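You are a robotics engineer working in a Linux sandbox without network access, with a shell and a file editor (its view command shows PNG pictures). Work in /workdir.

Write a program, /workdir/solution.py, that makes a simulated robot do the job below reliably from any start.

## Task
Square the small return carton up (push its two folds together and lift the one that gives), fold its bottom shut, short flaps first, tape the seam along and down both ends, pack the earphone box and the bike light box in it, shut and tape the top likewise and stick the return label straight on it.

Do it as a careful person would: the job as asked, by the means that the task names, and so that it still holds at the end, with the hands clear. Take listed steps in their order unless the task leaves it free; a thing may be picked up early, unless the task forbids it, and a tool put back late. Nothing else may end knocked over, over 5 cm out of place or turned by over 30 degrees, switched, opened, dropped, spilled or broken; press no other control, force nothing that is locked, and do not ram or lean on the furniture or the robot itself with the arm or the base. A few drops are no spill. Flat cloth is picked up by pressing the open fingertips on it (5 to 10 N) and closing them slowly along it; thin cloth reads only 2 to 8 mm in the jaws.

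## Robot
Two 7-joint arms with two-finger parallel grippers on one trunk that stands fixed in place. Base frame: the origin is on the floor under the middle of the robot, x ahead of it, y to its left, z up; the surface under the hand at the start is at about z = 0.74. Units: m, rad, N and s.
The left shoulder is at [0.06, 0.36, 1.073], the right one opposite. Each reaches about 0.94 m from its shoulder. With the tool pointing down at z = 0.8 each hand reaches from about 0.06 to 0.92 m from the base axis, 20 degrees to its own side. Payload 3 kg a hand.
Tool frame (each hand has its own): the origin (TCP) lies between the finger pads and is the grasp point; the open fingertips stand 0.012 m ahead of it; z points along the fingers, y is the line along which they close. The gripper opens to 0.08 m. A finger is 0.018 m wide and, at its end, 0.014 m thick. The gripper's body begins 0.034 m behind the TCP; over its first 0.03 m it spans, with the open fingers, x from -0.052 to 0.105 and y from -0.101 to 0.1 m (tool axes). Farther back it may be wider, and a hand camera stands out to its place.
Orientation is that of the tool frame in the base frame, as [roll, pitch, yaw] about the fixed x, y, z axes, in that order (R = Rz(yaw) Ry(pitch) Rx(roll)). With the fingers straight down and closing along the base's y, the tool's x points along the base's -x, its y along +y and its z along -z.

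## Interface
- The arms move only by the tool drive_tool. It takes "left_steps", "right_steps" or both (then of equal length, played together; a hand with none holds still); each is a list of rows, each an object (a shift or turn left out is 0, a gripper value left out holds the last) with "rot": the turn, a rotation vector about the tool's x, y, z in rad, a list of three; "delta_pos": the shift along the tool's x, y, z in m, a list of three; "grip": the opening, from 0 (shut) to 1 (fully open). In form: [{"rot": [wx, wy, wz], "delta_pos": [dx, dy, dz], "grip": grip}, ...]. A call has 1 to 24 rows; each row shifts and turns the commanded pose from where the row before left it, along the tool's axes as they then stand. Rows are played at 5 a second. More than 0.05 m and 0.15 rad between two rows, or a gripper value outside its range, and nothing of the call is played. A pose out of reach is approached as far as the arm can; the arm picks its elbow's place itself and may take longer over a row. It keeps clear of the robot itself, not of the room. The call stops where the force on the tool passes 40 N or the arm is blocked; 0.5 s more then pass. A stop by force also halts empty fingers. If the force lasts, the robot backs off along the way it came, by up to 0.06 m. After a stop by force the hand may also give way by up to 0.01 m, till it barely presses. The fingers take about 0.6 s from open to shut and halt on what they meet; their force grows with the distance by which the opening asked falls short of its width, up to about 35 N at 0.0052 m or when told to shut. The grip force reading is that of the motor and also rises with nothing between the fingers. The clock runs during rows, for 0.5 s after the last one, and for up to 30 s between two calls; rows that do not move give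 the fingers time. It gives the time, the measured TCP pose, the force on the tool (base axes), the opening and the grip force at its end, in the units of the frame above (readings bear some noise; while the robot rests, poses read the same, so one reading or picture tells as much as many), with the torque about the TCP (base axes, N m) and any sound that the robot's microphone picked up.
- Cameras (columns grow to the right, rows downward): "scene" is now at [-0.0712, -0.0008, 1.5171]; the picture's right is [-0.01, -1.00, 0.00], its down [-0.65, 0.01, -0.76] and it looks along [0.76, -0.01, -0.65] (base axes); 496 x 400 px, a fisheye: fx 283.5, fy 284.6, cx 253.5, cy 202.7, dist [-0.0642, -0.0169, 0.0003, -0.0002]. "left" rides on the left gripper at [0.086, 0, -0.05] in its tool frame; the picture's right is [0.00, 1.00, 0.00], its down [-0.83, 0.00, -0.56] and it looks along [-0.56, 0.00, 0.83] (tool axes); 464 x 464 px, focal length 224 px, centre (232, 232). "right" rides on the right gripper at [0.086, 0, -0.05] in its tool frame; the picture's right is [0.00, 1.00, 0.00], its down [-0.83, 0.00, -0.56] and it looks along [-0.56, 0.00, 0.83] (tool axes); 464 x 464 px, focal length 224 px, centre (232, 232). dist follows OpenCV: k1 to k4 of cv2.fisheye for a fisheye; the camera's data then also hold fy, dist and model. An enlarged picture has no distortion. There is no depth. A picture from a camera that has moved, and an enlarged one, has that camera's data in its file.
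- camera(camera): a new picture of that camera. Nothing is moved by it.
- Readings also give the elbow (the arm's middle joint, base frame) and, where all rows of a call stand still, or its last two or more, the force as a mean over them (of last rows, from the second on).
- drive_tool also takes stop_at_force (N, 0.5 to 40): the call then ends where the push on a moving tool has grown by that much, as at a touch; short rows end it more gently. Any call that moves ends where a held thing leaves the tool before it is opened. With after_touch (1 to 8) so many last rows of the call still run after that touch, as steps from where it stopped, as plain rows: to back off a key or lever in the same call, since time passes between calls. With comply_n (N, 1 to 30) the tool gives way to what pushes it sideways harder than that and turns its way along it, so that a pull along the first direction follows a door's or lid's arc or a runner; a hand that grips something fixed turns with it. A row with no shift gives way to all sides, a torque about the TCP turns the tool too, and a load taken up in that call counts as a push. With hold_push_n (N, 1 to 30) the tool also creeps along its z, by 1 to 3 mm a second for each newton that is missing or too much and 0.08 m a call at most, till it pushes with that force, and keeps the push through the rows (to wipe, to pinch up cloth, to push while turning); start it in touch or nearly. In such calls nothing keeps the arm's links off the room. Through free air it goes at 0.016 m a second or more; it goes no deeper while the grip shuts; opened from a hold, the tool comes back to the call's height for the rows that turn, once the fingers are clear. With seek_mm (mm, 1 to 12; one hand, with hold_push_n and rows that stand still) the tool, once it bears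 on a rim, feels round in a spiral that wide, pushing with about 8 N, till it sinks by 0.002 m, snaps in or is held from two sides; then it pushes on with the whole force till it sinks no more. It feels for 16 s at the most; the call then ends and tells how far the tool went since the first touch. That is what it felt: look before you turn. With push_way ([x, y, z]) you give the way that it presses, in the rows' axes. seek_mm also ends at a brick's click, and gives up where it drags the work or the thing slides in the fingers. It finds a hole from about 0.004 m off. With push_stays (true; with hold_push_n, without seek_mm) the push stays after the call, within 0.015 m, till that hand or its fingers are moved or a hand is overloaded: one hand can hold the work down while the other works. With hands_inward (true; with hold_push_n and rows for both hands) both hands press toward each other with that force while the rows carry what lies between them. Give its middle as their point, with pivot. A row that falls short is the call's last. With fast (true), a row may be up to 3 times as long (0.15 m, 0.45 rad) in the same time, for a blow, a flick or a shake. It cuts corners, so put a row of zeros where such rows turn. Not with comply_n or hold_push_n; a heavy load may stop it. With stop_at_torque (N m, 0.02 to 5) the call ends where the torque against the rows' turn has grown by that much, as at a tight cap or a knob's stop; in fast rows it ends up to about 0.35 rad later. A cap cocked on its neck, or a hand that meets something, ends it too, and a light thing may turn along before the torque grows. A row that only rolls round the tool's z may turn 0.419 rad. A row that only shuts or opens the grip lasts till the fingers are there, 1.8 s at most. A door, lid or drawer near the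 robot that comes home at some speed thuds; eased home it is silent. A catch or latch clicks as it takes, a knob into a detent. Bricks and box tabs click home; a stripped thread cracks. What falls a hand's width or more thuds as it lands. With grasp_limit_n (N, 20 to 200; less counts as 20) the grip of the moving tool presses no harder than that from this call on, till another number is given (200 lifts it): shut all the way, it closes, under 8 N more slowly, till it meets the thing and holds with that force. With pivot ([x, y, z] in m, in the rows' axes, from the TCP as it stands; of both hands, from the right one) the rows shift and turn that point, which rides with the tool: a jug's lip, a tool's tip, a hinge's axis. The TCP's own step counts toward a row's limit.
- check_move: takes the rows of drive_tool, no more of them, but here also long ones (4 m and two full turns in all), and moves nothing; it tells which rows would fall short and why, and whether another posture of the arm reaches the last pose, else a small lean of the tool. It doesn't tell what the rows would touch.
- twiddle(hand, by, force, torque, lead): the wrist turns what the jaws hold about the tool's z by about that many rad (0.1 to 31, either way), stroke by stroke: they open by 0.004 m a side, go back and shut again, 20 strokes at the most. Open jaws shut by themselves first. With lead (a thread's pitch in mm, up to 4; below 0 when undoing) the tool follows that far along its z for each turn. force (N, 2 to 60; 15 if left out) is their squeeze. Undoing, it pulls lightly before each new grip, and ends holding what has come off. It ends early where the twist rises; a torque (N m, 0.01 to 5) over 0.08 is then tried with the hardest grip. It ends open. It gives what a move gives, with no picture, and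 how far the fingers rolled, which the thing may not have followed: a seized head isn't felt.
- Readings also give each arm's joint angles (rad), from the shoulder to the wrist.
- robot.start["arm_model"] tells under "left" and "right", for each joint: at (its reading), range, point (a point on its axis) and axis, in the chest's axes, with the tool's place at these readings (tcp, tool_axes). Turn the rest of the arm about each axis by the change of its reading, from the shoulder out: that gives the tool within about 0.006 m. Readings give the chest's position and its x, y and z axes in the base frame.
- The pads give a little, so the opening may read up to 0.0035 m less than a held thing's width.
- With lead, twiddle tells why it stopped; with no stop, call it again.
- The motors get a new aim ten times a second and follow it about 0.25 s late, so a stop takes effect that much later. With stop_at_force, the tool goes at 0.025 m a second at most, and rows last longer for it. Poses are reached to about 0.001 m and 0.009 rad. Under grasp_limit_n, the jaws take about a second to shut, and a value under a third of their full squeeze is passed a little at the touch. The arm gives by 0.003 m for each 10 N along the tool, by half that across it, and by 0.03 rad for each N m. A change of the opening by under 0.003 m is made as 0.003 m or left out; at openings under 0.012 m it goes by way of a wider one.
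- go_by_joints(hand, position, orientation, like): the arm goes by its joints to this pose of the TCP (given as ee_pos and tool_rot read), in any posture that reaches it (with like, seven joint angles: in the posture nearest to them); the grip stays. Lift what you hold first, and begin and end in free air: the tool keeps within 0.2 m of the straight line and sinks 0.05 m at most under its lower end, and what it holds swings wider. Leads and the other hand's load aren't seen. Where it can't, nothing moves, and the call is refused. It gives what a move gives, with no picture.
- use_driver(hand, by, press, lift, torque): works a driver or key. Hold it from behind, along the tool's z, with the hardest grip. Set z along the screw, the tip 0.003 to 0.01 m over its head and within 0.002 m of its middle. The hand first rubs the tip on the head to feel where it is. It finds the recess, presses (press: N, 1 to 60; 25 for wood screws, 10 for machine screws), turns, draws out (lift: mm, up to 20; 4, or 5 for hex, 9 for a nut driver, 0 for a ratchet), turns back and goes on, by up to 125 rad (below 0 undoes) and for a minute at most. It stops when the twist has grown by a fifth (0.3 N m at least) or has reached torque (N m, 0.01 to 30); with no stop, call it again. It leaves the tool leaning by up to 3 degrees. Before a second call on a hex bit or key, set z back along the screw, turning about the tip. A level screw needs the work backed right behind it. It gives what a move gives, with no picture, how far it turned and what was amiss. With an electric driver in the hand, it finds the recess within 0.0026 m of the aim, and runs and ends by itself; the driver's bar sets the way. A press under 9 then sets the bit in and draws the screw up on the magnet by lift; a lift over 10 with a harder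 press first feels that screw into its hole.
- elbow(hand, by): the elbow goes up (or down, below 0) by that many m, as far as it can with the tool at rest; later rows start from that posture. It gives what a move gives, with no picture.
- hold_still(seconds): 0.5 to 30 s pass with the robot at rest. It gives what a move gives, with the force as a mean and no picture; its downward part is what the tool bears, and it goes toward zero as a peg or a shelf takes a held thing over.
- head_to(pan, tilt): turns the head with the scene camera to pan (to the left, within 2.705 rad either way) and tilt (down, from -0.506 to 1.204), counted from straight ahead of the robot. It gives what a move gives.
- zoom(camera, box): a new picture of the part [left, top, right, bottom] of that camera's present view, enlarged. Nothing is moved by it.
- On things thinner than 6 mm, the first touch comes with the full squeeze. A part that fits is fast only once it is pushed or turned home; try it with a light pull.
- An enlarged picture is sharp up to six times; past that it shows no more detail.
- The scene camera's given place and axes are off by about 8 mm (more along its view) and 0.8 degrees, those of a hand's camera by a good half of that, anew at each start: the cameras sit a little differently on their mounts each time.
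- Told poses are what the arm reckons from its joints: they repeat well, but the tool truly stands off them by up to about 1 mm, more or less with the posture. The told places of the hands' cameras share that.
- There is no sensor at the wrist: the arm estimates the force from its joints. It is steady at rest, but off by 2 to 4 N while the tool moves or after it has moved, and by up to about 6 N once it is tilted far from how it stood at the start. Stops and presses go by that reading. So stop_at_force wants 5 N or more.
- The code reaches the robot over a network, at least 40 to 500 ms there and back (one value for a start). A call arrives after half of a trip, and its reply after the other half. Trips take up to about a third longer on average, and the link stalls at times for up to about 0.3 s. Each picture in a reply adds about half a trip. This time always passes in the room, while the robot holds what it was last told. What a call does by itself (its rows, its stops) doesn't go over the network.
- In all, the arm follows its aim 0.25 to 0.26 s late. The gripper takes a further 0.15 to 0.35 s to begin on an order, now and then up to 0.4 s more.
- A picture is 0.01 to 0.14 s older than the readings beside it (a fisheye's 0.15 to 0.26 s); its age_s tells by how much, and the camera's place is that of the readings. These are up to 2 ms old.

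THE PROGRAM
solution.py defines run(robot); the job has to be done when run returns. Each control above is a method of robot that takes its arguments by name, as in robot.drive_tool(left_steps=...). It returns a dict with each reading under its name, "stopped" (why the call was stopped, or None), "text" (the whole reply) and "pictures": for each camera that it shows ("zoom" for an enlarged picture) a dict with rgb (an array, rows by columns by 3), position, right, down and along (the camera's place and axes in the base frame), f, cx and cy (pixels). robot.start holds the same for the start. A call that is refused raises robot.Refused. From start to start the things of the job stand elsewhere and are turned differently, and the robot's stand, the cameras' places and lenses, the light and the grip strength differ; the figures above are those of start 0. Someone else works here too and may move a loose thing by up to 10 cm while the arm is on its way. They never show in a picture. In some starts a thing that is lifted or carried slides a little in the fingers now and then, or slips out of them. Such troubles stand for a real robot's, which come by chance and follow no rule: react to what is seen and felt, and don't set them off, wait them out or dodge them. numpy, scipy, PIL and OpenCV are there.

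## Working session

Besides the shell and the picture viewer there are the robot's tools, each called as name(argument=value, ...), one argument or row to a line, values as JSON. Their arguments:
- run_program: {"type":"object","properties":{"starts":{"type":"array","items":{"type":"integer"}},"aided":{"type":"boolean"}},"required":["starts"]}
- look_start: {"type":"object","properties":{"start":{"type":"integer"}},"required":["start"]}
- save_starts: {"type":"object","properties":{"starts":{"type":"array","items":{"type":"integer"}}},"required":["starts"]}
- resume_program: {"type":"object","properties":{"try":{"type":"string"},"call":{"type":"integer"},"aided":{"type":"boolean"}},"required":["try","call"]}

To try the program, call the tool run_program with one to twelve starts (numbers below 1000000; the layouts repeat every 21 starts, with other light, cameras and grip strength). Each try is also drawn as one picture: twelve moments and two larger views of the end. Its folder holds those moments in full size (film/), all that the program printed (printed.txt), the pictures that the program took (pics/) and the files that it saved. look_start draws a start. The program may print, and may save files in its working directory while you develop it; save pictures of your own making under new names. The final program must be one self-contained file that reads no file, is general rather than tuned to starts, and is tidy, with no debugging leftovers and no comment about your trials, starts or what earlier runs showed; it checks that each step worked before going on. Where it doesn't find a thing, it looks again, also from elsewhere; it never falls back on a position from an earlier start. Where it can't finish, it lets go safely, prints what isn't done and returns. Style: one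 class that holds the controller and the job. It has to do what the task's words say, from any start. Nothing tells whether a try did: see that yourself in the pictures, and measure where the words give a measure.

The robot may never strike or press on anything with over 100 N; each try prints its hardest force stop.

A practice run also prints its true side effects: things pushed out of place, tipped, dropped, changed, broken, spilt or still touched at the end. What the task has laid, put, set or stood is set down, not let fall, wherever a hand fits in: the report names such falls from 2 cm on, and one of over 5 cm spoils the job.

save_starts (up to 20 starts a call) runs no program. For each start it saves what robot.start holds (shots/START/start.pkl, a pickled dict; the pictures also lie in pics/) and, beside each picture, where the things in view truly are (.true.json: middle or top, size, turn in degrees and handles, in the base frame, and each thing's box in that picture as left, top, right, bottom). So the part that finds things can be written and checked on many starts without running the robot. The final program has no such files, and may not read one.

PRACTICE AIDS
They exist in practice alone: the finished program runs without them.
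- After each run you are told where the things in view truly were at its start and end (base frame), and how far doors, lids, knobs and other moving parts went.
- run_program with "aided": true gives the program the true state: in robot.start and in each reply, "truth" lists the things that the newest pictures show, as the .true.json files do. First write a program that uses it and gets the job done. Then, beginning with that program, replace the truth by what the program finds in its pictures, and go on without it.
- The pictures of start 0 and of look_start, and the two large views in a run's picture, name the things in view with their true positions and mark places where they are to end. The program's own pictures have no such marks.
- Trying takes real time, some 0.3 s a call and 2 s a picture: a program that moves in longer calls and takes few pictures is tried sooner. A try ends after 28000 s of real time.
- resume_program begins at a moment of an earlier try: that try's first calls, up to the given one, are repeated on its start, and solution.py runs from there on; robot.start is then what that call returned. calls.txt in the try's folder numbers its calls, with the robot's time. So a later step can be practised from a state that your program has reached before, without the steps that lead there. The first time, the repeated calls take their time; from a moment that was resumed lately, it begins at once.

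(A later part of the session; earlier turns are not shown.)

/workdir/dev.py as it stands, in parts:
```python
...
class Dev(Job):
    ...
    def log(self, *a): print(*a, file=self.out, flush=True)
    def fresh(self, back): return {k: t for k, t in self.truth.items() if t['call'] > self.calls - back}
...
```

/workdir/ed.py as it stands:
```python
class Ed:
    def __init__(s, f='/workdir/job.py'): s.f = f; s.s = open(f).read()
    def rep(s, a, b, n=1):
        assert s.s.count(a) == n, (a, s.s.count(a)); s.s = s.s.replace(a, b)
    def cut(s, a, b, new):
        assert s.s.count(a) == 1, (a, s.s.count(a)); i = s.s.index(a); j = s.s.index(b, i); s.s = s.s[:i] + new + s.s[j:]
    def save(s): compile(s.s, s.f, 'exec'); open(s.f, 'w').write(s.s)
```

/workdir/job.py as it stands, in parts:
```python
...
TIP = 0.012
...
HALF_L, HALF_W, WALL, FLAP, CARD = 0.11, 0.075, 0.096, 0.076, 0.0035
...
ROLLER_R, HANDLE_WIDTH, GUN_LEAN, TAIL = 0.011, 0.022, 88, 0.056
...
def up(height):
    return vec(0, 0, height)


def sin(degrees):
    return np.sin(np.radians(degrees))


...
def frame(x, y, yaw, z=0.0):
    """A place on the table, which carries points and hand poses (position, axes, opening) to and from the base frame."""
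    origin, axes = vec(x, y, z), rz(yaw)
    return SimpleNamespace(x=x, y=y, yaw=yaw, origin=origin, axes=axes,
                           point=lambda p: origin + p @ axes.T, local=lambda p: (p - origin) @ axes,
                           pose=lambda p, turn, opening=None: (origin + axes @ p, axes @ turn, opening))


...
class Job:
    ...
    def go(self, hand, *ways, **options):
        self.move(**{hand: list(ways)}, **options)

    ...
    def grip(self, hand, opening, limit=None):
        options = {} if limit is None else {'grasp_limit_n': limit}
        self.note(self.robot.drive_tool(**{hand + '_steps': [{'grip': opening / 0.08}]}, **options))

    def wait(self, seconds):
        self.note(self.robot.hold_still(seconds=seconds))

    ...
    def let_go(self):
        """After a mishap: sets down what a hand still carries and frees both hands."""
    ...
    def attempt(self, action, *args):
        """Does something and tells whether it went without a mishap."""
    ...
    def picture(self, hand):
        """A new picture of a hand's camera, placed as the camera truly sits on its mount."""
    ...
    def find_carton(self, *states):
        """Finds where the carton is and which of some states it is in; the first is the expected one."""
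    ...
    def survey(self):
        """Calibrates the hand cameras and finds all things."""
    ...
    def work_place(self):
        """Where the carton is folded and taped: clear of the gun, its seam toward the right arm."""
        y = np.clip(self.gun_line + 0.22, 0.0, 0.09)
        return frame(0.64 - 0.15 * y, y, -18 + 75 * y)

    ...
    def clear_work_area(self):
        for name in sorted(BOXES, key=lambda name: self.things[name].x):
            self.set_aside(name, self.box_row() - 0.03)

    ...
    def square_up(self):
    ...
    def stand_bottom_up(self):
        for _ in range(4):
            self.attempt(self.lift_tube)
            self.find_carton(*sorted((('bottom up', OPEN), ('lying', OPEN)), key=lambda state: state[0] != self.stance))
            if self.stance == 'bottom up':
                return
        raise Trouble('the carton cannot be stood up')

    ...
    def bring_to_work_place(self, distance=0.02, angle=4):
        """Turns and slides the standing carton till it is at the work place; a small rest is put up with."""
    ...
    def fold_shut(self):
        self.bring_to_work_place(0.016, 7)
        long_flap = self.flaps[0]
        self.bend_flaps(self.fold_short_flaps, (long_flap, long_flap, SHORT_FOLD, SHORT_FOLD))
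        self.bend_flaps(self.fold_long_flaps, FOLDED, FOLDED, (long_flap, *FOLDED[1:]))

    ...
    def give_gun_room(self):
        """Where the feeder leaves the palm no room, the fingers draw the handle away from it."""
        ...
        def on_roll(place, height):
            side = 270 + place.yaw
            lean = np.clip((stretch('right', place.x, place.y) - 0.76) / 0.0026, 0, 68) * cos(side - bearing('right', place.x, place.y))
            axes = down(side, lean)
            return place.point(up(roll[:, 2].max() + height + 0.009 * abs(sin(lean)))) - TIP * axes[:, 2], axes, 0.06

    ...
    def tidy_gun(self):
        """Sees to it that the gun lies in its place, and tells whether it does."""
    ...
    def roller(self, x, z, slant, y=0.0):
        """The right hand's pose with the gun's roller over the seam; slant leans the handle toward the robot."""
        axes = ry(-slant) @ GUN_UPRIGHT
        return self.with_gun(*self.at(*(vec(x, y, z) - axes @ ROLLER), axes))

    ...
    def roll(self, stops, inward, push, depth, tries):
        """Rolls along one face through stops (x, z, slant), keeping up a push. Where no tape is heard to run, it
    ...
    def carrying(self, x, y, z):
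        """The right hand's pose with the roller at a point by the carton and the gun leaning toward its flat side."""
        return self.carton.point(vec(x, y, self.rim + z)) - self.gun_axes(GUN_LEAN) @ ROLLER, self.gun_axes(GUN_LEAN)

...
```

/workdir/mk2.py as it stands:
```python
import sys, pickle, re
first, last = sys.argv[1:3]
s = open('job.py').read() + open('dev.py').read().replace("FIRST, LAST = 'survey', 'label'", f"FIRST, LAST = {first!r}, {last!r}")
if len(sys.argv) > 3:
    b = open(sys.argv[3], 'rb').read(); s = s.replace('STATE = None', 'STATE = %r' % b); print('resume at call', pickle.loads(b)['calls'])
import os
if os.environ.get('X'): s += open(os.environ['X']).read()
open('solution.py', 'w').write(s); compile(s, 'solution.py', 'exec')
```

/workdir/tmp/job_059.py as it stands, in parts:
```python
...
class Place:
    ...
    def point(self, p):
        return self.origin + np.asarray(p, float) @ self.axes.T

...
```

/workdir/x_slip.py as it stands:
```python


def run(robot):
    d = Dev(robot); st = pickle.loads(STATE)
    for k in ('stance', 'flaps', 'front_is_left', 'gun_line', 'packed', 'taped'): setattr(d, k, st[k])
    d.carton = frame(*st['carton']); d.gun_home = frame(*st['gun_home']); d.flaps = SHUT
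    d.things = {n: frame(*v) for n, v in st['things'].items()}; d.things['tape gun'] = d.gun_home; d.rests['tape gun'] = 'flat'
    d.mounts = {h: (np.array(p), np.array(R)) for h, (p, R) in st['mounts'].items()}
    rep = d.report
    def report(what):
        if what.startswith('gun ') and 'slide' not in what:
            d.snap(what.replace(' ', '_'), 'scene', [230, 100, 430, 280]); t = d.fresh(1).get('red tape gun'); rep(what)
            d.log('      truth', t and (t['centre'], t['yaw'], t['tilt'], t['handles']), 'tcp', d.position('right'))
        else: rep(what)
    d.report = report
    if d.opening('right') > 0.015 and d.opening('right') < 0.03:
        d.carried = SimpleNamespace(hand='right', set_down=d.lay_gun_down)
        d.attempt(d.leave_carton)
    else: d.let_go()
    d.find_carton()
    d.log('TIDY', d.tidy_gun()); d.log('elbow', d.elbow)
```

View /workdir/runs/072_start3/film.png

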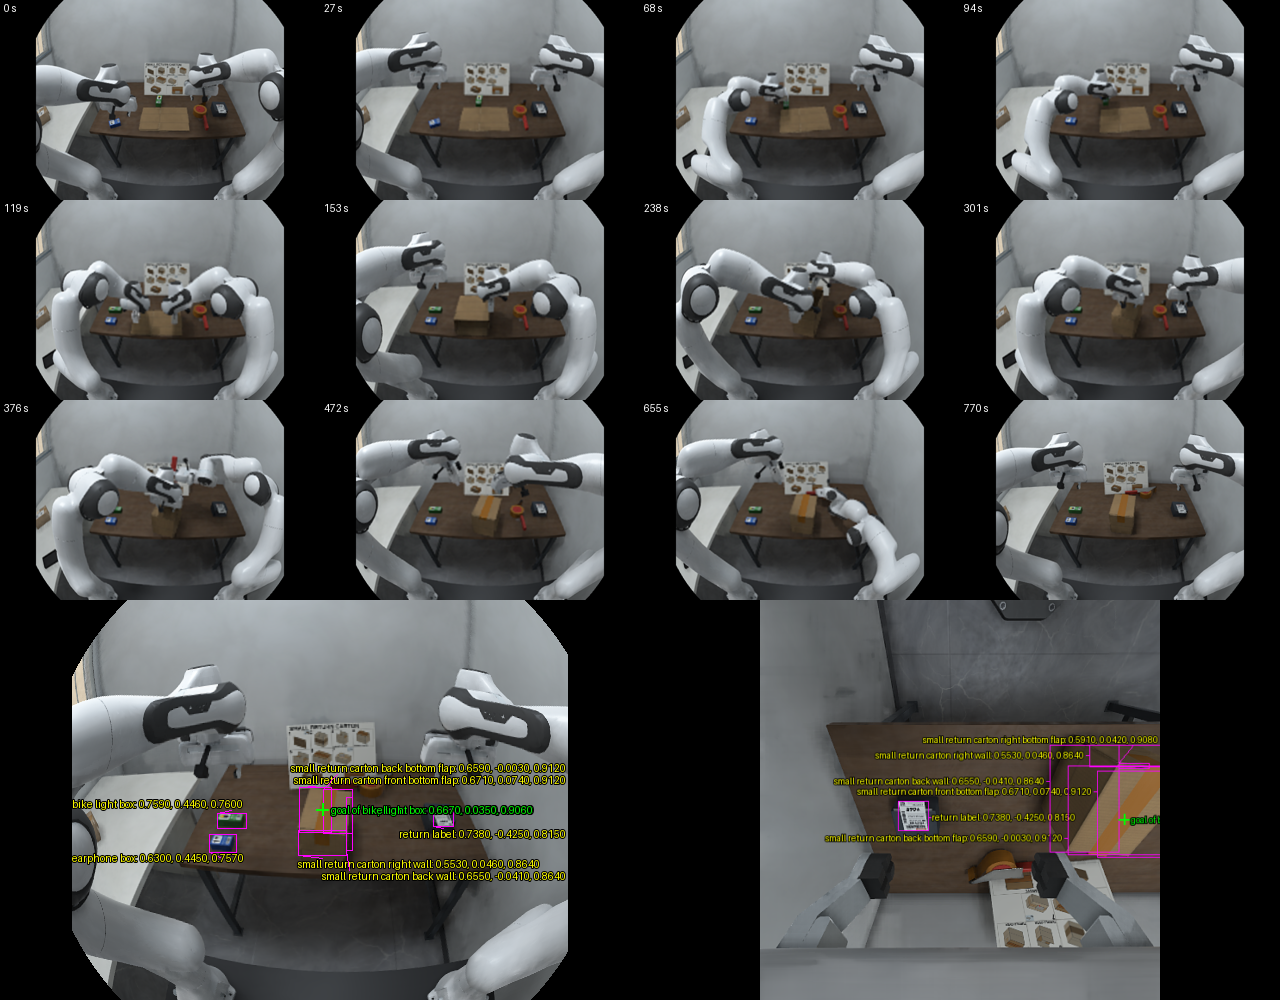

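```bash
cd /workdir && grep -A1 "gun pressed\|gun drawn" runs/069_start9/log.txt | cut -c1-200; cat > tmp/e1.py <<'EOF'
import sys; sys.path.insert(0,'/workdir')
from ed import Ed
e=Ed()
e.rep("""place.point(up(roll[:, 2].max() + height + 0.009 * abs(sin(lean)))) - TIP""","""place.point(up(roll[:, 2].max() + height + np.interp(abs(lean), [0, 35, 68], [0, 0.004, -0.005]))) - TIP""")
e.rep("""        p, axes, _ = on_roll(start, 0.015)
""","""        p, axes, _ = on_roll(start, 0.025)
""")
e.rep("on_roll(start, 0.015), step=0.02","on_roll(start, 0.025), step=0.02")
e.save()
EOF
python3 tmp/e1.py && X=x_slip.py python3 mk2.py tape1 tape1 runs/065_start3/after_tape1.pkl
```

```text
[458 #18] gun pressed: l e[-0.8 -0.2  0.1] F[ 1.  1. -0.] w79.9 r e[1.  0.  8.7] F[-5. -1. 14.] w59.9
      truth ([0.823, -0.199, 0.769], -129.0, 180, [[0.895, -0.138, 0.769]]) tcp [ 0.7898 -0.2176  0.81  ]
[463 #20] gun drawn: l e[-0.5  0.  -0.1] F[2. 2. 2.] w79.9 r e[3.7 0.4 8.7] F[ 5.  2. 13.] w59.8
      truth ([0.675, -0.264, 0.769], -180.0, 180, [[0.768, -0.281, 0.77]]) tcp [ 0.6387 -0.2507  0.81  ]
resume at call 296
```

resume_program(
  try="065_start3",
  call=267,
  aided=true,
)

```text
start 3: the program ran to its end; ended at 595 s after 16 calls; force stops 0; side effects: none; picture: runs/073_start3/film.png
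truly, at the start (base frame, m): earphone box middle [0.612, 0.407, 0.757], turned 27.0 degrees; small return carton inside top [0.653, 0.105, 0.818], turned -90.0 degrees; bike light box middle [0.892, 0.083, 0.76], turned -93.0 degrees; return label middle [0.738, -0.425, 0.815], turned -90.0 degrees; red tape gun middle [0.719, -0.262, 0.769], turned 0.0 degrees; small return carton back bottom flap middle [0.609, -0.045, 0.751], turned to 0.0 degrees (shut 90.0, open 0.0); small return carton back wall middle [0.695, -0.045, 0.751], turned to 178.0 degrees (shut 90.0, open 0.0); small return carton left bottom flap middle [0.613, 0.14, 0.748], turned to 0.0 degrees (shut 90.0, open 0.0); small return carton back top flap middle [0.781, -0.045, 0.751], turned to 0.0 degrees (shut 90.0, open 0.0); small return carton front bottom flap middle [0.609, 0.105, 0.742], turned to 0.0 degrees (shut 90.0, open 0.0); label feeder middle [0.771, -0.425, 0.777], turned -90.0 degrees; small return carton left wall middle [0.695, 0.14, 0.748], turned to 2.0 degrees (shut 90.0, open 0.0); small return carton left top flap middle [0.777, 0.14, 0.748], turned to 0.0 degrees (shut 90.0, open 0.0); small return carton front top flap middle [0.781, 0.105, 0.742], turned to 0.0 degrees (shut 90.0, open 0.0)
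truly, at the end (base frame, m): small return carton middle [0.677, 0.068, 0.864], turned 164.0 degrees; earphone box middle [0.63, 0.445, 0.757], turned 0.0 degrees; small return carton inside top [0.656, -0.006, 0.906], turned 164.0 degrees; bike light box middle [0.759, 0.446, 0.76], turned 0.0 degrees; return label middle [0.738, -0.425, 0.815], turned -90.0 degrees; small return carton right bottom flap middle [0.582, 0.015, 0.908], turned to 89.9 degrees (shut 90.0, open 0.0); small return carton front bottom flap middle [0.666, 0.031, 0.912], turned to 90.2 degrees (shut 90.0, open 0.0); small return carton back bottom flap middle [0.64, -0.041, 0.912], turned to 90.1 degrees (shut 90.0, open 0.0); small return carton right wall middle [0.546, 0.026, 0.864], turned to 88.1 degrees (shut 90.0, open 0.0); small return carton left bottom flap middle [0.724, -0.024, 0.908], turned to 89.9 degrees (shut 90.0, open 0.0); small return carton back wall middle [0.63, -0.078, 0.864], turned to 91.9 degrees (shut 90.0, open 0.0); small return carton left wall middle [0.761, -0.036, 0.864], turned to 88.1 degrees (shut 90.0, open 0.0); small return carton right top flap middle [0.546, 0.026, 0.782], turned to -0.0 degrees (shut 90.0, open 0.0); small return carton front top flap middle [0.677, 0.067, 0.778], turned to 2.0 degrees (shut 90.0, open 0.0); small return carton back top flap middle [0.63, -0.077, 0.778], turned to 1.0 degrees (shut 90.0, open 0.0)
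truly, parts that move: small return carton back bottom flap turns from 90 (shut) to 0 (open) degrees: 0 at the start, 0 to 90.1 on the way, 90.1 at the end; small return carton back wall turns from 90 (shut) to 0 (open) degrees: 178 at the start, 91.9 to 178 on the way, 91.9 at the end; small return carton left bottom flap turns from 90 (shut) to 0 (open) degrees: 0 at the start, 0 to 89.9 on the way, 89.9 at the end; small return carton back top flap turns from 90 (shut) to 0 (open) degrees: 0 at the start, 0 to 1 on the way, 1 at the end; small return carton front bottom flap turns from 90 (shut) to 0 (open) degrees: 0 at the start, 0 to 90.2 on the way, 90.2 at the end; small return carton left wall turns from 90 (shut) to 0 (open) degrees: 2 at the start, 2 to 88.1 on the way, 88.1 at the end; small return carton left top flap turns from 90 (shut) to 0 (open) degrees: 0 at the start, 0 to 0 on the way, -0 at the end; small return carton front top flap turns from 90 (shut) to 0 (open) degrees: 0 at the start, 0 to 2.1 on the way, 2 at the end
```

```bash
cd /workdir && cat runs/073_start3/log.txt | cut -c1-200 | head -50
```

```text
  > leave_carton  #0
   !! 2 right hand out of reach, approached as far as the arm can: row 1
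[575 #4] gun slide [ 0.7 -2.7 -6.1] 0.82:
[581 #6] gun back: l e[-0.2 -0.1  0. ] F[ 1.  1. 16.] w80.0 r e[ 0.6 -0.5  0.2] F[-1.  1. -2.] w21.8
      truth ([0.718, -0.235, 0.77], 2.0, 0, [[0.625, -0.256, 0.77]]) tcp [ 0.6664 -0.255   0.7699]
  > park ('left', 'right') #8
  > view_carton (130,) #9
[590 #12] match 0.89 1.5 ('bottom up', (90, 90, 90, 90)):
[590 #12] found carton: (0.655 -0.003 -16.1) | bb=90.1 fb=90.2 lw=88.1 rb=89.9 | d[-1.1 -2.6] -0.2
  > search ('tape gun',) #12
[595 #16] see tape gun 0.64 1.00 flat: (0.717 -0.233 3.0)
TIDY True
elbow (-0.4051, 3)
```

```bash
cd /workdir && cat > x_drop.py <<'EOF'


def run(robot):
    d = Dev(robot); d.survey(); d.clear_work_area(); d.square_up(); d.stand_bottom_up()
    rng = np.random.default_rng(int(abs(d.gun_home.x) * 1e6))
    w = d.work_place(); d.work_place = lambda: frame(w.x + 0.05, w.y + 0.07, w.yaw + 20)
    d.log('TOW away'); d.attempt(d.tow); d.find_carton(); del d.work_place
    d.log('TOW back'); d.bring_to_work_place(); d.fold_shut(); d.give_gun_room()
    for k in rng.permutation(6):
        if not d.attempt(d.take_gun):
            if not d.tidy_gun(): return
            continue
        a, b = d.carrying(HALF_L + 0.06, -0.17, -TAIL), d.roller(HALF_L + 0.04, -TAIL, 6)
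        mid = ((a[0] + b[0]) / 2, a[1] @ Rotation.from_rotvec(Rotation.from_matrix(a[1].T @ b[1]).as_rotvec() / 2).as_matrix())
        if k == 1: d.go('right', a, step=0.03)
        if k == 2: d.go('right', d.carrying(0.01, -0.17, 0.03), step=0.03)
        if k == 3: d.go('right', d.carrying(0.1, -0.19, -0.05), step=0.03)
        if k == 4: d.go('right', a, mid, step=0.03)
        if k == 5: d.go('right', d.carrying(HALF_L + 0.06, -0.17, 0.03), step=0.03)
        d.log('DROP', k)
        d.grip('right', 0.05); d.wait(1); d.carried = None
        d.let_go()
        ok = d.attempt(d.search, 'tape gun'); g = d.things['tape gun']
        if not ok: d.picture('right')
        d.log('   LANDED', d.calls, int(ok), d.rests['tape gun'], round(g.x, 3), round(g.y - d.gun_home.y, 3), round(g.yaw), d.fresh(3).get('red tape gun'))
        d.find_carton()
        if not d.tidy_gun(): d.log('STUCK'); return
        d.find_carton(); d.bring_to_work_place()
    d.log('elbow', d.elbow)
EOF
X=x_drop.py python3 mk2.py survey label
```

```text
(no output)
```

run_program(
  starts=[1,3,9,13],
  aided=true,
)

```text
start 1: the program ran to its end; ended at 496 s after 243 calls; force stops 0; side effects: none; picture: runs/074_start1/film.png
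truly, at the start (base frame, m): small return carton middle [0.658, 0.227, 0.742], turned -62.0 degrees; earphone box middle [0.612, 0.441, 0.757], turned 65.0 degrees; small return carton inside top [0.621, 0.207, 0.818], turned -62.0 degrees; bike light box middle [0.643, 0.555, 0.76], turned -48.0 degrees; return label middle [0.635, -0.325, 0.815], turned -113.0 degrees; small return carton back bottom flap middle [0.653, 0.055, 0.751], turned to 0.0 degrees (shut 90.0, open 0.0); small return carton left bottom flap middle [0.569, 0.219, 0.748], turned to 0.0 degrees (shut 90.0, open 0.0); small return carton left wall middle [0.642, 0.258, 0.748], turned to 2.0 degrees (shut 90.0, open 0.0); small return carton front bottom flap middle [0.582, 0.187, 0.742], turned to 0.0 degrees (shut 90.0, open 0.0); small return carton back wall middle [0.729, 0.095, 0.751], turned to 178.0 degrees (shut 90.0, open 0.0); small return carton left top flap middle [0.714, 0.297, 0.748], turned to 0.0 degrees (shut 90.0, open 0.0); small return carton back top flap middle [0.805, 0.136, 0.751], turned to 0.0 degrees (shut 90.0, open 0.0); small return carton front top flap middle [0.734, 0.268, 0.742], turned to 0.0 degrees (shut 90.0, open 0.0)
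truly, at the end (base frame, m): small return carton middle [0.639, 0.153, 0.864], turned 169.0 degrees; earphone box middle [0.76, 0.498, 0.757], turned 0.0 degrees; bike light box middle [0.643, 0.555, 0.76], turned -48.0 degrees; return label middle [0.635, -0.325, 0.815], turned -113.0 degrees; small return carton front bottom flap middle [0.633, 0.124, 0.936], turned to 50.9 degrees (shut 90.0, open 0.0); small return carton right bottom flap middle [0.548, 0.091, 0.909], turned to 88.7 degrees (shut 90.0, open 0.0); small return carton right wall middle [0.511, 0.1, 0.864], turned to 87.4 degrees (shut 90.0, open 0.0); small return carton back bottom flap middle [0.609, 0.032, 0.937], turned to 50.0 degrees (shut 90.0, open 0.0); small return carton left bottom flap middle [0.693, 0.066, 0.909], turned to 88.7 degrees (shut 90.0, open 0.0); label feeder middle [0.665, -0.338, 0.777], turned -113.0 degrees; small return carton right top flap middle [0.511, 0.1, 0.782], turned to 0.0 degrees (shut 90.0, open 0.0); small return carton back wall middle [0.603, 0.004, 0.864], turned to 92.6 degrees (shut 90.0, open 0.0); small return carton front top flap middle [0.638, 0.152, 0.778], turned to 1.7 degrees (shut 90.0, open 0.0)
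truly, parts that move: small return carton back bottom flap turns from 90 (shut) to 0 (open) degrees: 0 at the start, -5 to 86.8 on the way, 50 at the end; small return carton left bottom flap turns from 90 (shut) to 0 (open) degrees: 0 at the start, -0.5 to 124.8 on the way, 88.7 at the end; small return carton left wall turns from 90 (shut) to 0 (open) degrees: 2 at the start, 2 to 135 on the way, 87.4 at the end; small return carton front bottom flap turns from 90 (shut) to 0 (open) degrees: 0 at the start, -3.6 to 88.2 on the way, 50.9 at the end; small return carton back wall turns from 90 (shut) to 0 (open) degrees: 178 at the start, 45 to 178 on the way, 92.6 at the end; small return carton left top flap turns from 90 (shut) to 0 (open) degrees: 0 at the start, 0 to 0 on the way, -0 at the end; small return carton back top flap turns from 90 (shut) to 0 (open) degrees: 0 at the start, -0.3 to 0.4 on the way, 0.1 at the end; small return carton front top flap turns from 90 (shut) to 0 (open) degrees: 0 at the start, 0 to 3.4 on the way, 1.7 at the end
Mishap: the right hand cannot reach its aim
Mishap: the right hand cannot reach its aim
Mishap: the right hand cannot reach its aim
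Mishap: the right hand cannot reach its aim
Mishap: the right hand cannot reach its aim
Mishap: the right hand cannot reach its aim
The tape gun is not back in its place.

start 3: the program ran to its end; ended at 582 s after 288 calls; force stops 1, the hardest at 62 N; side effects: none; picture: runs/074_start3/film.png
truly, at the start (base frame, m): earphone box middle [0.612, 0.407, 0.757], turned 27.0 degrees; small return carton inside top [0.653, 0.105, 0.818], turned -90.0 degrees; bike light box middle [0.892, 0.083, 0.76], turned -93.0 degrees; return label middle [0.738, -0.425, 0.815], turned -90.0 degrees; red tape gun middle [0.719, -0.262, 0.769], turned 0.0 degrees; small return carton back bottom flap middle [0.609, -0.045, 0.751], turned to 0.0 degrees (shut 90.0, open 0.0); small return carton back wall middle [0.695, -0.045, 0.751], turned to 178.0 degrees (shut 90.0, open 0.0); small return carton left bottom flap middle [0.613, 0.14, 0.748], turned to 0.0 degrees (shut 90.0, open 0.0); small return carton back top flap middle [0.781, -0.045, 0.751], turned to 0.0 degrees (shut 90.0, open 0.0); small return carton front bottom flap middle [0.609, 0.105, 0.742], turned to 0.0 degrees (shut 90.0, open 0.0); label feeder middle [0.771, -0.425, 0.777], turned -90.0 degrees; small return carton left wall middle [0.695, 0.14, 0.748], turned to 2.0 degrees (shut 90.0, open 0.0); small return carton left top flap middle [0.777, 0.14, 0.748], turned to 0.0 degrees (shut 90.0, open 0.0); small return carton front top flap middle [0.781, 0.105, 0.742], turned to 0.0 degrees (shut 90.0, open 0.0)
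truly, at the end (base frame, m): small return carton middle [0.644, 0.281, 0.864], turned -142.0 degrees; earphone box middle [0.629, 0.446, 0.757], turned 0.0 degrees; small return carton inside top [0.692, 0.221, 0.906], turned -142.0 degrees; bike light box middle [0.759, 0.446, 0.76], turned 0.0 degrees; return label middle [0.738, -0.425, 0.815], turned -90.0 degrees; small return carton front bottom flap middle [0.663, 0.258, 0.936], turned to 51.7 degrees (shut 90.0, open 0.0); small return carton right bottom flap middle [0.634, 0.176, 0.91], turned to 87.3 degrees (shut 90.0, open 0.0); small return carton back bottom flap middle [0.721, 0.184, 0.936], turned to 50.9 degrees (shut 90.0, open 0.0); small return carton right wall middle [0.604, 0.152, 0.864], turned to 90.2 degrees (shut 90.0, open 0.0); small return carton left bottom flap middle [0.75, 0.266, 0.91], turned to 87.2 degrees (shut 90.0, open 0.0); small return carton back wall middle [0.739, 0.16, 0.864], turned to 89.8 degrees (shut 90.0, open 0.0); small return carton left wall middle [0.78, 0.289, 0.864], turned to 90.2 degrees (shut 90.0, open 0.0); small return carton front top flap middle [0.645, 0.281, 0.778], turned to 1.1 degrees (shut 90.0, open 0.0); small return carton right top flap middle [0.604, 0.152, 0.782], turned to 0.0 degrees (shut 90.0, open 0.0); red tape gun middle [0.568, 0.091, 0.789], turned 164.0 degrees
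truly, parts that move: small return carton back bottom flap turns from 90 (shut) to 0 (open) degrees: 0 at the start, -2.1 to 88.5 on the way, 50.9 at the end; small return carton back wall turns from 90 (shut) to 0 (open) degrees: 178 at the start, 45 to 178 on the way, 89.8 at the end; small return carton left bottom flap turns from 90 (shut) to 0 (open) degrees: 0 at the start, -0.3 to 123.3 on the way, 87.2 at the end; small return carton back top flap turns from 90 (shut) to 0 (open) degrees: 0 at the start, -0.4 to 1.1 on the way, 1.1 at the end; small return carton front bottom flap turns from 90 (shut) to 0 (open) degrees: 0 at the start, 0 to 89.5 on the way, 51.7 at the end; small return carton left wall turns from 90 (shut) to 0 (open) degrees: 2 at the start, 2 to 135 on the way, 90.2 at the end; small return carton left top flap turns from 90 (shut) to 0 (open) degrees: 0 at the start, 0 to 0 on the way, 0 at the end; small return carton front top flap turns from 90 (shut) to 0 (open) degrees: 0 at the start, 0 to 1.6 on the way, 1.1 at the end
Mishap: stopped in row 5 (right hand): the force on the tool passed its limit at 62 N (the readings are from after the stop); the commanded pose is now the measured one
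Mishap: the right hand cannot reach its aim
The tape gun is not back in its place.

start 9: the program crashed; ended at 488 s after 255 calls; force stops 0; side effects: none; picture: runs/074_start9/film.png
truly, at the start (base frame, m): small return carton middle [0.695, 0.055, 0.742], turned -90.0 degrees; earphone box middle [0.585, 0.317, 0.757], turned 111.0 degrees; small return carton inside top [0.653, 0.055, 0.818], turned -90.0 degrees; bike light box middle [0.826, 0.333, 0.76], turned -40.0 degrees; return label middle [0.738, -0.475, 0.815], turned -90.0 degrees; small return carton back bottom flap middle [0.609, -0.095, 0.751], turned to 0.0 degrees (shut 90.0, open 0.0); red tape gun middle [0.719, -0.312, 0.769], turned 0.0 degrees; small return carton back wall middle [0.695, -0.095, 0.751], turned to 178.0 degrees (shut 90.0, open 0.0); small return carton left bottom flap middle [0.613, 0.09, 0.748], turned to 0.0 degrees (shut 90.0, open 0.0); small return carton left wall middle [0.695, 0.09, 0.748], turned to 2.0 degrees (shut 90.0, open 0.0); small return carton back top flap middle [0.781, -0.095, 0.751], turned to 0.0 degrees (shut 90.0, open 0.0); small return carton front bottom flap middle [0.609, 0.055, 0.742], turned to 0.0 degrees (shut 90.0, open 0.0); small return carton left top flap middle [0.777, 0.09, 0.748], turned to 0.0 degrees (shut 90.0, open 0.0); label feeder middle [0.771, -0.475, 0.777], turned -90.0 degrees; small return carton front top flap middle [0.781, 0.055, 0.742], turned to 0.0 degrees (shut 90.0, open 0.0)
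truly, at the end (base frame, m): small return carton middle [0.657, 0.075, 0.864], turned 162.0 degrees; earphone box middle [0.63, 0.445, 0.757], turned 180.0 degrees; bike light box middle [0.76, 0.444, 0.76], turned 0.0 degrees; return label middle [0.738, -0.475, 0.815], turned -90.0 degrees; small return carton back bottom flap middle [0.613, -0.04, 0.936], turned to 51.0 degrees (shut 90.0, open 0.0); small return carton left bottom flap middle [0.701, -0.018, 0.909], turned to 88.7 degrees (shut 90.0, open 0.0); small return carton front bottom flap middle [0.648, 0.047, 0.936], turned to 51.4 degrees (shut 90.0, open 0.0); small return carton back wall middle [0.603, -0.068, 0.864], turned to 92.5 degrees (shut 90.0, open 0.0); small return carton right bottom flap middle [0.56, 0.025, 0.909], turned to 88.7 degrees (shut 90.0, open 0.0); small return carton right wall middle [0.524, 0.038, 0.864], turned to 87.5 degrees (shut 90.0, open 0.0); small return carton back top flap middle [0.603, -0.068, 0.778], turned to 0.4 degrees (shut 90.0, open 0.0); small return carton left top flap middle [0.737, -0.031, 0.782], turned to -0.0 degrees (shut 90.0, open 0.0); red tape gun middle [0.864, -0.101, 0.772], turned -127.0 degrees; small return carton front top flap middle [0.657, 0.075, 0.778], turned to 1.1 degrees (shut 90.0, open 0.0); small return carton right top flap middle [0.524, 0.038, 0.782], turned to 0.0 degrees (shut 90.0, open 0.0)
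truly, parts that move: small return carton back bottom flap turns from 90 (shut) to 0 (open) degrees: 0 at the start, -5.6 to 88.4 on the way, 51 at the end; small return carton back wall turns from 90 (shut) to 0 (open) degrees: 178 at the start, 45 to 178 on the way, 92.5 at the end; small return carton left bottom flap turns from 90 (shut) to 0 (open) degrees: 0 at the start, 0 to 122.7 on the way, 88.7 at the end; small return carton left wall turns from 90 (shut) to 0 (open) degrees: 2 at the start, 2 to 135 on the way, 87.5 at the end; small return carton back top flap turns from 90 (shut) to 0 (open) degrees: 0 at the start, -0.6 to 0.6 on the way, 0.4 at the end; small return carton front bottom flap turns from 90 (shut) to 0 (open) degrees: 0 at the start, -4.4 to 89 on the way, 51.4 at the end; small return carton left top flap turns from 90 (shut) to 0 (open) degrees: 0 at the start, 0 to 0 on the way, -0 at the end; small return carton front top flap turns from 90 (shut) to 0 (open) degrees: 0 at the start, 0 to 3.4 on the way, 1.1 at the end
Traceback (most recent call last):
  File "solution.py", line 1841, in run
    if k == 5: d.go('right', d.carrying(HALF_L + 0.06, -0.17, 0.03), step=0.03)
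               ~~~~^^^^^^^^^^^^^^^^^^^^^^^^^^^^^^^^^^^^^^^^^^^^^^^^^^^^^^^^^^^^
  File "solution.py", line 461, in go
    self.move(**{hand: list(ways)}, **options)
    ~~~~~~~~~^^^^^^^^^^^^^^^^^^^^^^^^^^^^^^^^^
  File "solution.py", line 454, in move
    raise Trouble(reply['stopped'])
RuntimeError: stopped in row 7 (right hand): the held thing left the tool; the commanded pose is now the measured one

start 13: the program ran to its end; ended at 536 s after 272 calls; force stops 5, the hardest at 51 N; side effects: none; picture: runs/074_start13/film.png
truly, at the start (base frame, m): earphone box middle [0.706, 0.36, 0.757], turned -84.0 degrees; small return carton inside top [0.644, 0.176, 0.818], turned -95.0 degrees; bike light box middle [0.847, 0.348, 0.76], turned 47.0 degrees; return label middle [0.693, -0.391, 0.815], turned -73.0 degrees; small return carton right wall middle [0.67, -0.013, 0.744], turned to 2.0 degrees (shut 90.0, open 0.0); small return carton right bottom flap middle [0.588, -0.005, 0.744], turned to -0.0 degrees (shut 90.0, open 0.0); small return carton back wall middle [0.673, 0.023, 0.751], turned to 178.0 degrees (shut 90.0, open 0.0); small return carton back bottom flap middle [0.587, 0.03, 0.751], turned to 0.0 degrees (shut 90.0, open 0.0); small return carton back top flap middle [0.759, 0.015, 0.751], turned to 0.0 degrees (shut 90.0, open 0.0); label feeder middle [0.725, -0.381, 0.777], turned -73.0 degrees; red tape gun middle [0.878, -0.22, 0.769], turned 1.0 degrees; small return carton left bottom flap middle [0.607, 0.214, 0.748], turned to 0.0 degrees (shut 90.0, open 0.0); small return carton front bottom flap middle [0.6, 0.179, 0.742], turned to 0.0 degrees (shut 90.0, open 0.0); small return carton left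 wall middle [0.689, 0.207, 0.748], turned to 2.0 degrees (shut 90.0, open 0.0); small return carton front top flap middle [0.772, 0.165, 0.742], turned to 0.0 degrees (shut 90.0, open 0.0)
truly, at the end (base frame, m): small return carton middle [0.639, 0.147, 0.864], turned -178.0 degrees; earphone box middle [0.631, 0.446, 0.757], turned 0.0 degrees; small return carton inside top [0.641, 0.07, 0.906], turned -178.0 degrees; bike light box middle [0.76, 0.446, 0.76], turned -1.0 degrees; return label middle [0.7, -0.389, 0.815], turned -78.0 degrees; small return carton front bottom flap middle [0.64, 0.118, 0.936], turned to 50.7 degrees (shut 90.0, open 0.0); small return carton right bottom flap middle [0.565, 0.067, 0.909], turned to 88.7 degrees (shut 90.0, open 0.0); small return carton right wall middle [0.526, 0.067, 0.864], turned to 87.5 degrees (shut 90.0, open 0.0); small return carton back bottom flap middle [0.636, 0.022, 0.937], turned to 49.0 degrees (shut 90.0, open 0.0); small return carton left bottom flap middle [0.712, 0.074, 0.909], turned to 88.7 degrees (shut 90.0, open 0.0); small return carton front top flap middle [0.639, 0.146, 0.778], turned to 1.3 degrees (shut 90.0, open 0.0); small return carton back wall middle [0.637, -0.007, 0.864], turned to 92.5 degrees (shut 90.0, open 0.0); small return carton right top flap middle [0.526, 0.067, 0.782], turned to -0.0 degrees (shut 90.0, open 0.0); small return carton left wall middle [0.75, 0.073, 0.864], turned to 87.5 degrees (shut 90.0, open 0.0)
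truly, parts that move: small return carton right wall turns from 90 (shut) to 0 (open) degrees: 2 at the start, 2 to 92.6 on the way, 87.5 at the end; small return carton right bottom flap turns from 90 (shut) to 0 (open) degrees: -0 at the start, -0.4 to 111.2 on the way, 88.7 at the end; small return carton back wall turns from 90 (shut) to 0 (open) degrees: 178 at the start, 45 to 178 on the way, 92.5 at the end; small return carton back bottom flap turns from 90 (shut) to 0 (open) degrees: 0 at the start, -3.8 to 85.7 on the way, 49 at the end; small return carton back top flap turns from 90 (shut) to 0 (open) degrees: 0 at the start, -0.6 to 0.8 on the way, 0.4 at the end; small return carton left bottom flap turns from 90 (shut) to 0 (open) degrees: 0 at the start, -0.2 to 125.1 on the way, 88.7 at the end; small return carton front bottom flap turns from 90 (shut) to 0 (open) degrees: 0 at the start, -2.6 to 89.2 on the way, 50.7 at the end; small return carton left wall turns from 90 (shut) to 0 (open) degrees: 2 at the start, 2 to 135 on the way, 87.5 at the end
Mishap: stopped in row 5 (left hand): the force on the tool passed its limit at 51 N (the readings are from after the stop); the commanded pose is now the measured one
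Mishap: stopped in row 17 (right hand): the force on the tool passed its limit at 41 N (the readings are from after the stop); the commanded pose is now the measured one
Mishap: stopped in row 8 (right hand): the force on the tool passed its limit at 40 N (the readings are from after the stop); the commanded pose is now the measured one
Mishap: stopped in row 8 (right hand): the force on the tool passed its limit at 47 N (the readings are from after the stop); the commanded pose is now the measured one
Mishap: stopped in row 10 (right hand): the force on the tool passed its limit at 40 N (the readings are from after the stop); the commanded pose is now the measured one
The tape gun is not back in its place.
```

```bash
cd /workdir; for s in 1 3 9 13; do echo == $s; grep "TOW\|DROP\|LANDED\|STUCK\|MISHAP\|> [a-z_]*gun\|towing\|elbow\|> slide" runs/074_start$s/log.txt | sed -E "s/\{'name.*'centre'/centre/; s/'size'[^]]*\],//" | cut -c1-170; done
```

```text
== 1
  > slide_flat  #49
TOW away
[197 #98] towing: l e[-0.3 -0.1  0. ] F[-0.  0. -0.] w79.7 r e[0.2 0.3 0.1] F[-0. -0. -1.] w3.4
TOW back
[221 #110] towing: l e[ 0.2 -0.2  0.1] F[-1. -0.  0.] w79.7 r e[-0.4  0.  -0.1] F[-2. -0.  2.] w3.4
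  > take_gun  #161
DROP 5
   LANDED 180 1 on its back 0.858 0.144 56 None
  > draw_gun_nearer  #188
  > turn_gun_over  #201
   !! MISHAP the right hand cannot reach its aim ['turn_gun_over', 'go', 'move']
  > topple_gun  #213
   !! MISHAP the right hand cannot reach its aim ['topple_gun', 'go', 'move']
  > topple_gun  #219
   !! MISHAP the right hand cannot reach its aim ['topple_gun', 'go', 'move']
  > topple_gun  #225
   !! MISHAP the right hand cannot reach its aim ['topple_gun', 'go', 'move']
  > topple_gun  #231
   !! MISHAP the right hand cannot reach its aim ['topple_gun', 'go', 'move']
  > topple_gun  #237
   !! MISHAP the right hand cannot reach its aim ['topple_gun', 'go', 'move']
STUCK
== 3
  > slide_flat  #81
TOW away
[251 #129] towing: l e[ 0.4 -0.3 -0.1] F[0. 1. 1.] w80.0 r e[0.1 0.6 0.3] F[1. 2. 0.] w3.5
TOW back
[274 #141] towing: l e[ 0.1 -0.1 -0.1] F[-0.  1.  1.] w80.0 r e[-0.2 -0.2  0.4] F[0. 0. 2.] w3.5
  > take_gun  #199
DROP 3
   LANDED 221 1 on its rim 0.666 0.186 258 centre: [0.694, -0.059, 0.789],  'yaw': -104.0, 'tilt': 90, 'foot_top_z': [0.676, 0.903], 'handles': [[0.716, 0.032, 0.772]], '
  > topple_gun  #235
  > topple_gun  #243
  > topple_gun  #250
  > topple_gun  #257
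  > topple_gun  #264
  > slide_gun  #271
   !! MISHAP stopped in row 5 (right hand): the force on the tool passed its limit at 62 N (the readings are from after the stop); the commanded pose is now the measured 
  > slide_gun  #282
   !! MISHAP the right hand cannot reach its aim ['slide_gun', 'grip_gun', 'find_gun', 'approach', 'hover', 'go', 'move']
STUCK
== 9
  > slide_flat  #60
TOW away
[201 #107] towing: l e[ 0.4 -0.5  0.4] F[2. 0. 1.] w79.9 r e[0.4 0.1 0.1] F[1. 1. 1.] w3.2
TOW back
[223 #119] towing: l e[ 0.1 -0.5 -0.4] F[ 2. -0.  1.] w79.9 r e[ 0.1 -0.1  0.3] F[ 0. -1.  1.] w3.2
  > take_gun  #177
DROP 0
   LANDED 195 1 flat 0.654 0.067 -75 centre: [0.655, -0.219, 0.769],  'yaw': -75.0, 'tilt': 0, 'foot_top_z': [0.74, 0.798], 'handles': [[0.613, -0.133, 0.769]], 'call': 1
  > slide_carton  #203
  > slide_gun  #217
  > slide_carton  #234
  > take_gun  #245
== 13
  > slide_flat  #57
TOW away
[202 #105] towing: l e[0.1 0.3 0.2] F[ 0. -0.  0.] w80.1 r e[ 0.5 -0.   0.2] F[-1. -0.  2.] w3.3
TOW back
[224 #117] towing: l e[0.2 0.2 0.3] F[1. 1. 2.] w80.1 r e[-0.1 -0.6  0. ] F[-1.  0. -1.] w3.3
  > take_gun  #168
DROP 4
   LANDED 187 1 on its back 0.971 0.155 81 None
  > draw_gun_nearer  #195
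  > turn_gun_over  #204
  > slide_carton  #215
   !! MISHAP stopped in row 5 (left hand): the force on the tool passed its limit at 51 N (the readings are from after the stop); the commanded pose is now the measured o
  > slide_gun  #233
   !! MISHAP stopped in row 17 (right hand): the force on the tool passed its limit at 41 N (the readings are from after the stop); the commanded pose is now the measured
  > slide_gun  #246
   !! MISHAP stopped in row 8 (right hand): the force on the tool passed its limit at 40 N (the readings are from after the stop); the commanded pose is now the measured 
  > slide_gun  #254
   !! MISHAP stopped in row 8 (right hand): the force on the tool passed its limit at 47 N (the readings are from after the stop); the commanded pose is now the measured 
  > slide_gun  #262
   !! MISHAP stopped in row 10 (right hand): the force on the tool passed its limit at 40 N (the readings are from after the stop); the commanded pose is now the measured
STUCK
```

```bash
cd /workdir && for d in runs/06[0-8]_start*; do n=$(grep -c "> lay_strip" $d/log.txt 2>/dev/null); m=$(grep "MISHAP.*left the tool" $d/log.txt | sed -E "s/.*measured one //" | tr -d "'" | tr '\n' ' '); echo "$(basename $d) strips=$n $m"; done | grep -v "strips=0 $" | cut -c1-250
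```

```text
061_start13 strips=0 [move_box, <lambda>, put_box_aside, go, move] 
062_start0 strips=4 [lay_strip, take_gun, go, move] [lay_strip, take_gun, go, move] [lay_strip, leave_carton, lay_gun_down, go, move] 
062_start18 strips=2 
065_start1 strips=1 
065_start10 strips=3 
065_start13 strips=4 [lay_strip, take_gun, go, move] [lay_strip, take_gun, go, move] 
065_start16 strips=4 
065_start19 strips=4 
065_start2 strips=2 
065_start3 strips=3 [lay_strip, leave_carton, lay_gun_down, go, move] 
065_start5 strips=2 
065_start6 strips=4 
065_start8 strips=2 
066_start1 strips=1 
067_start4 strips=0 [move_box, <lambda>, put_box_aside, go, move] 
068_start1 strips=2 
068_start11 strips=4 
068_start12 strips=2 
068_start14 strips=4 [put_box_in, take_box, shift, go, move] 
068_start15 strips=2 
068_start16 strips=3 
068_start17 strips=4 
068_start4 strips=4 [put_box_in, take_box, shift, go, move] 
068_start7 strips=2 
068_start9 strips=2 [lay_strip, leave_carton, lay_gun_down, go, move] 
```

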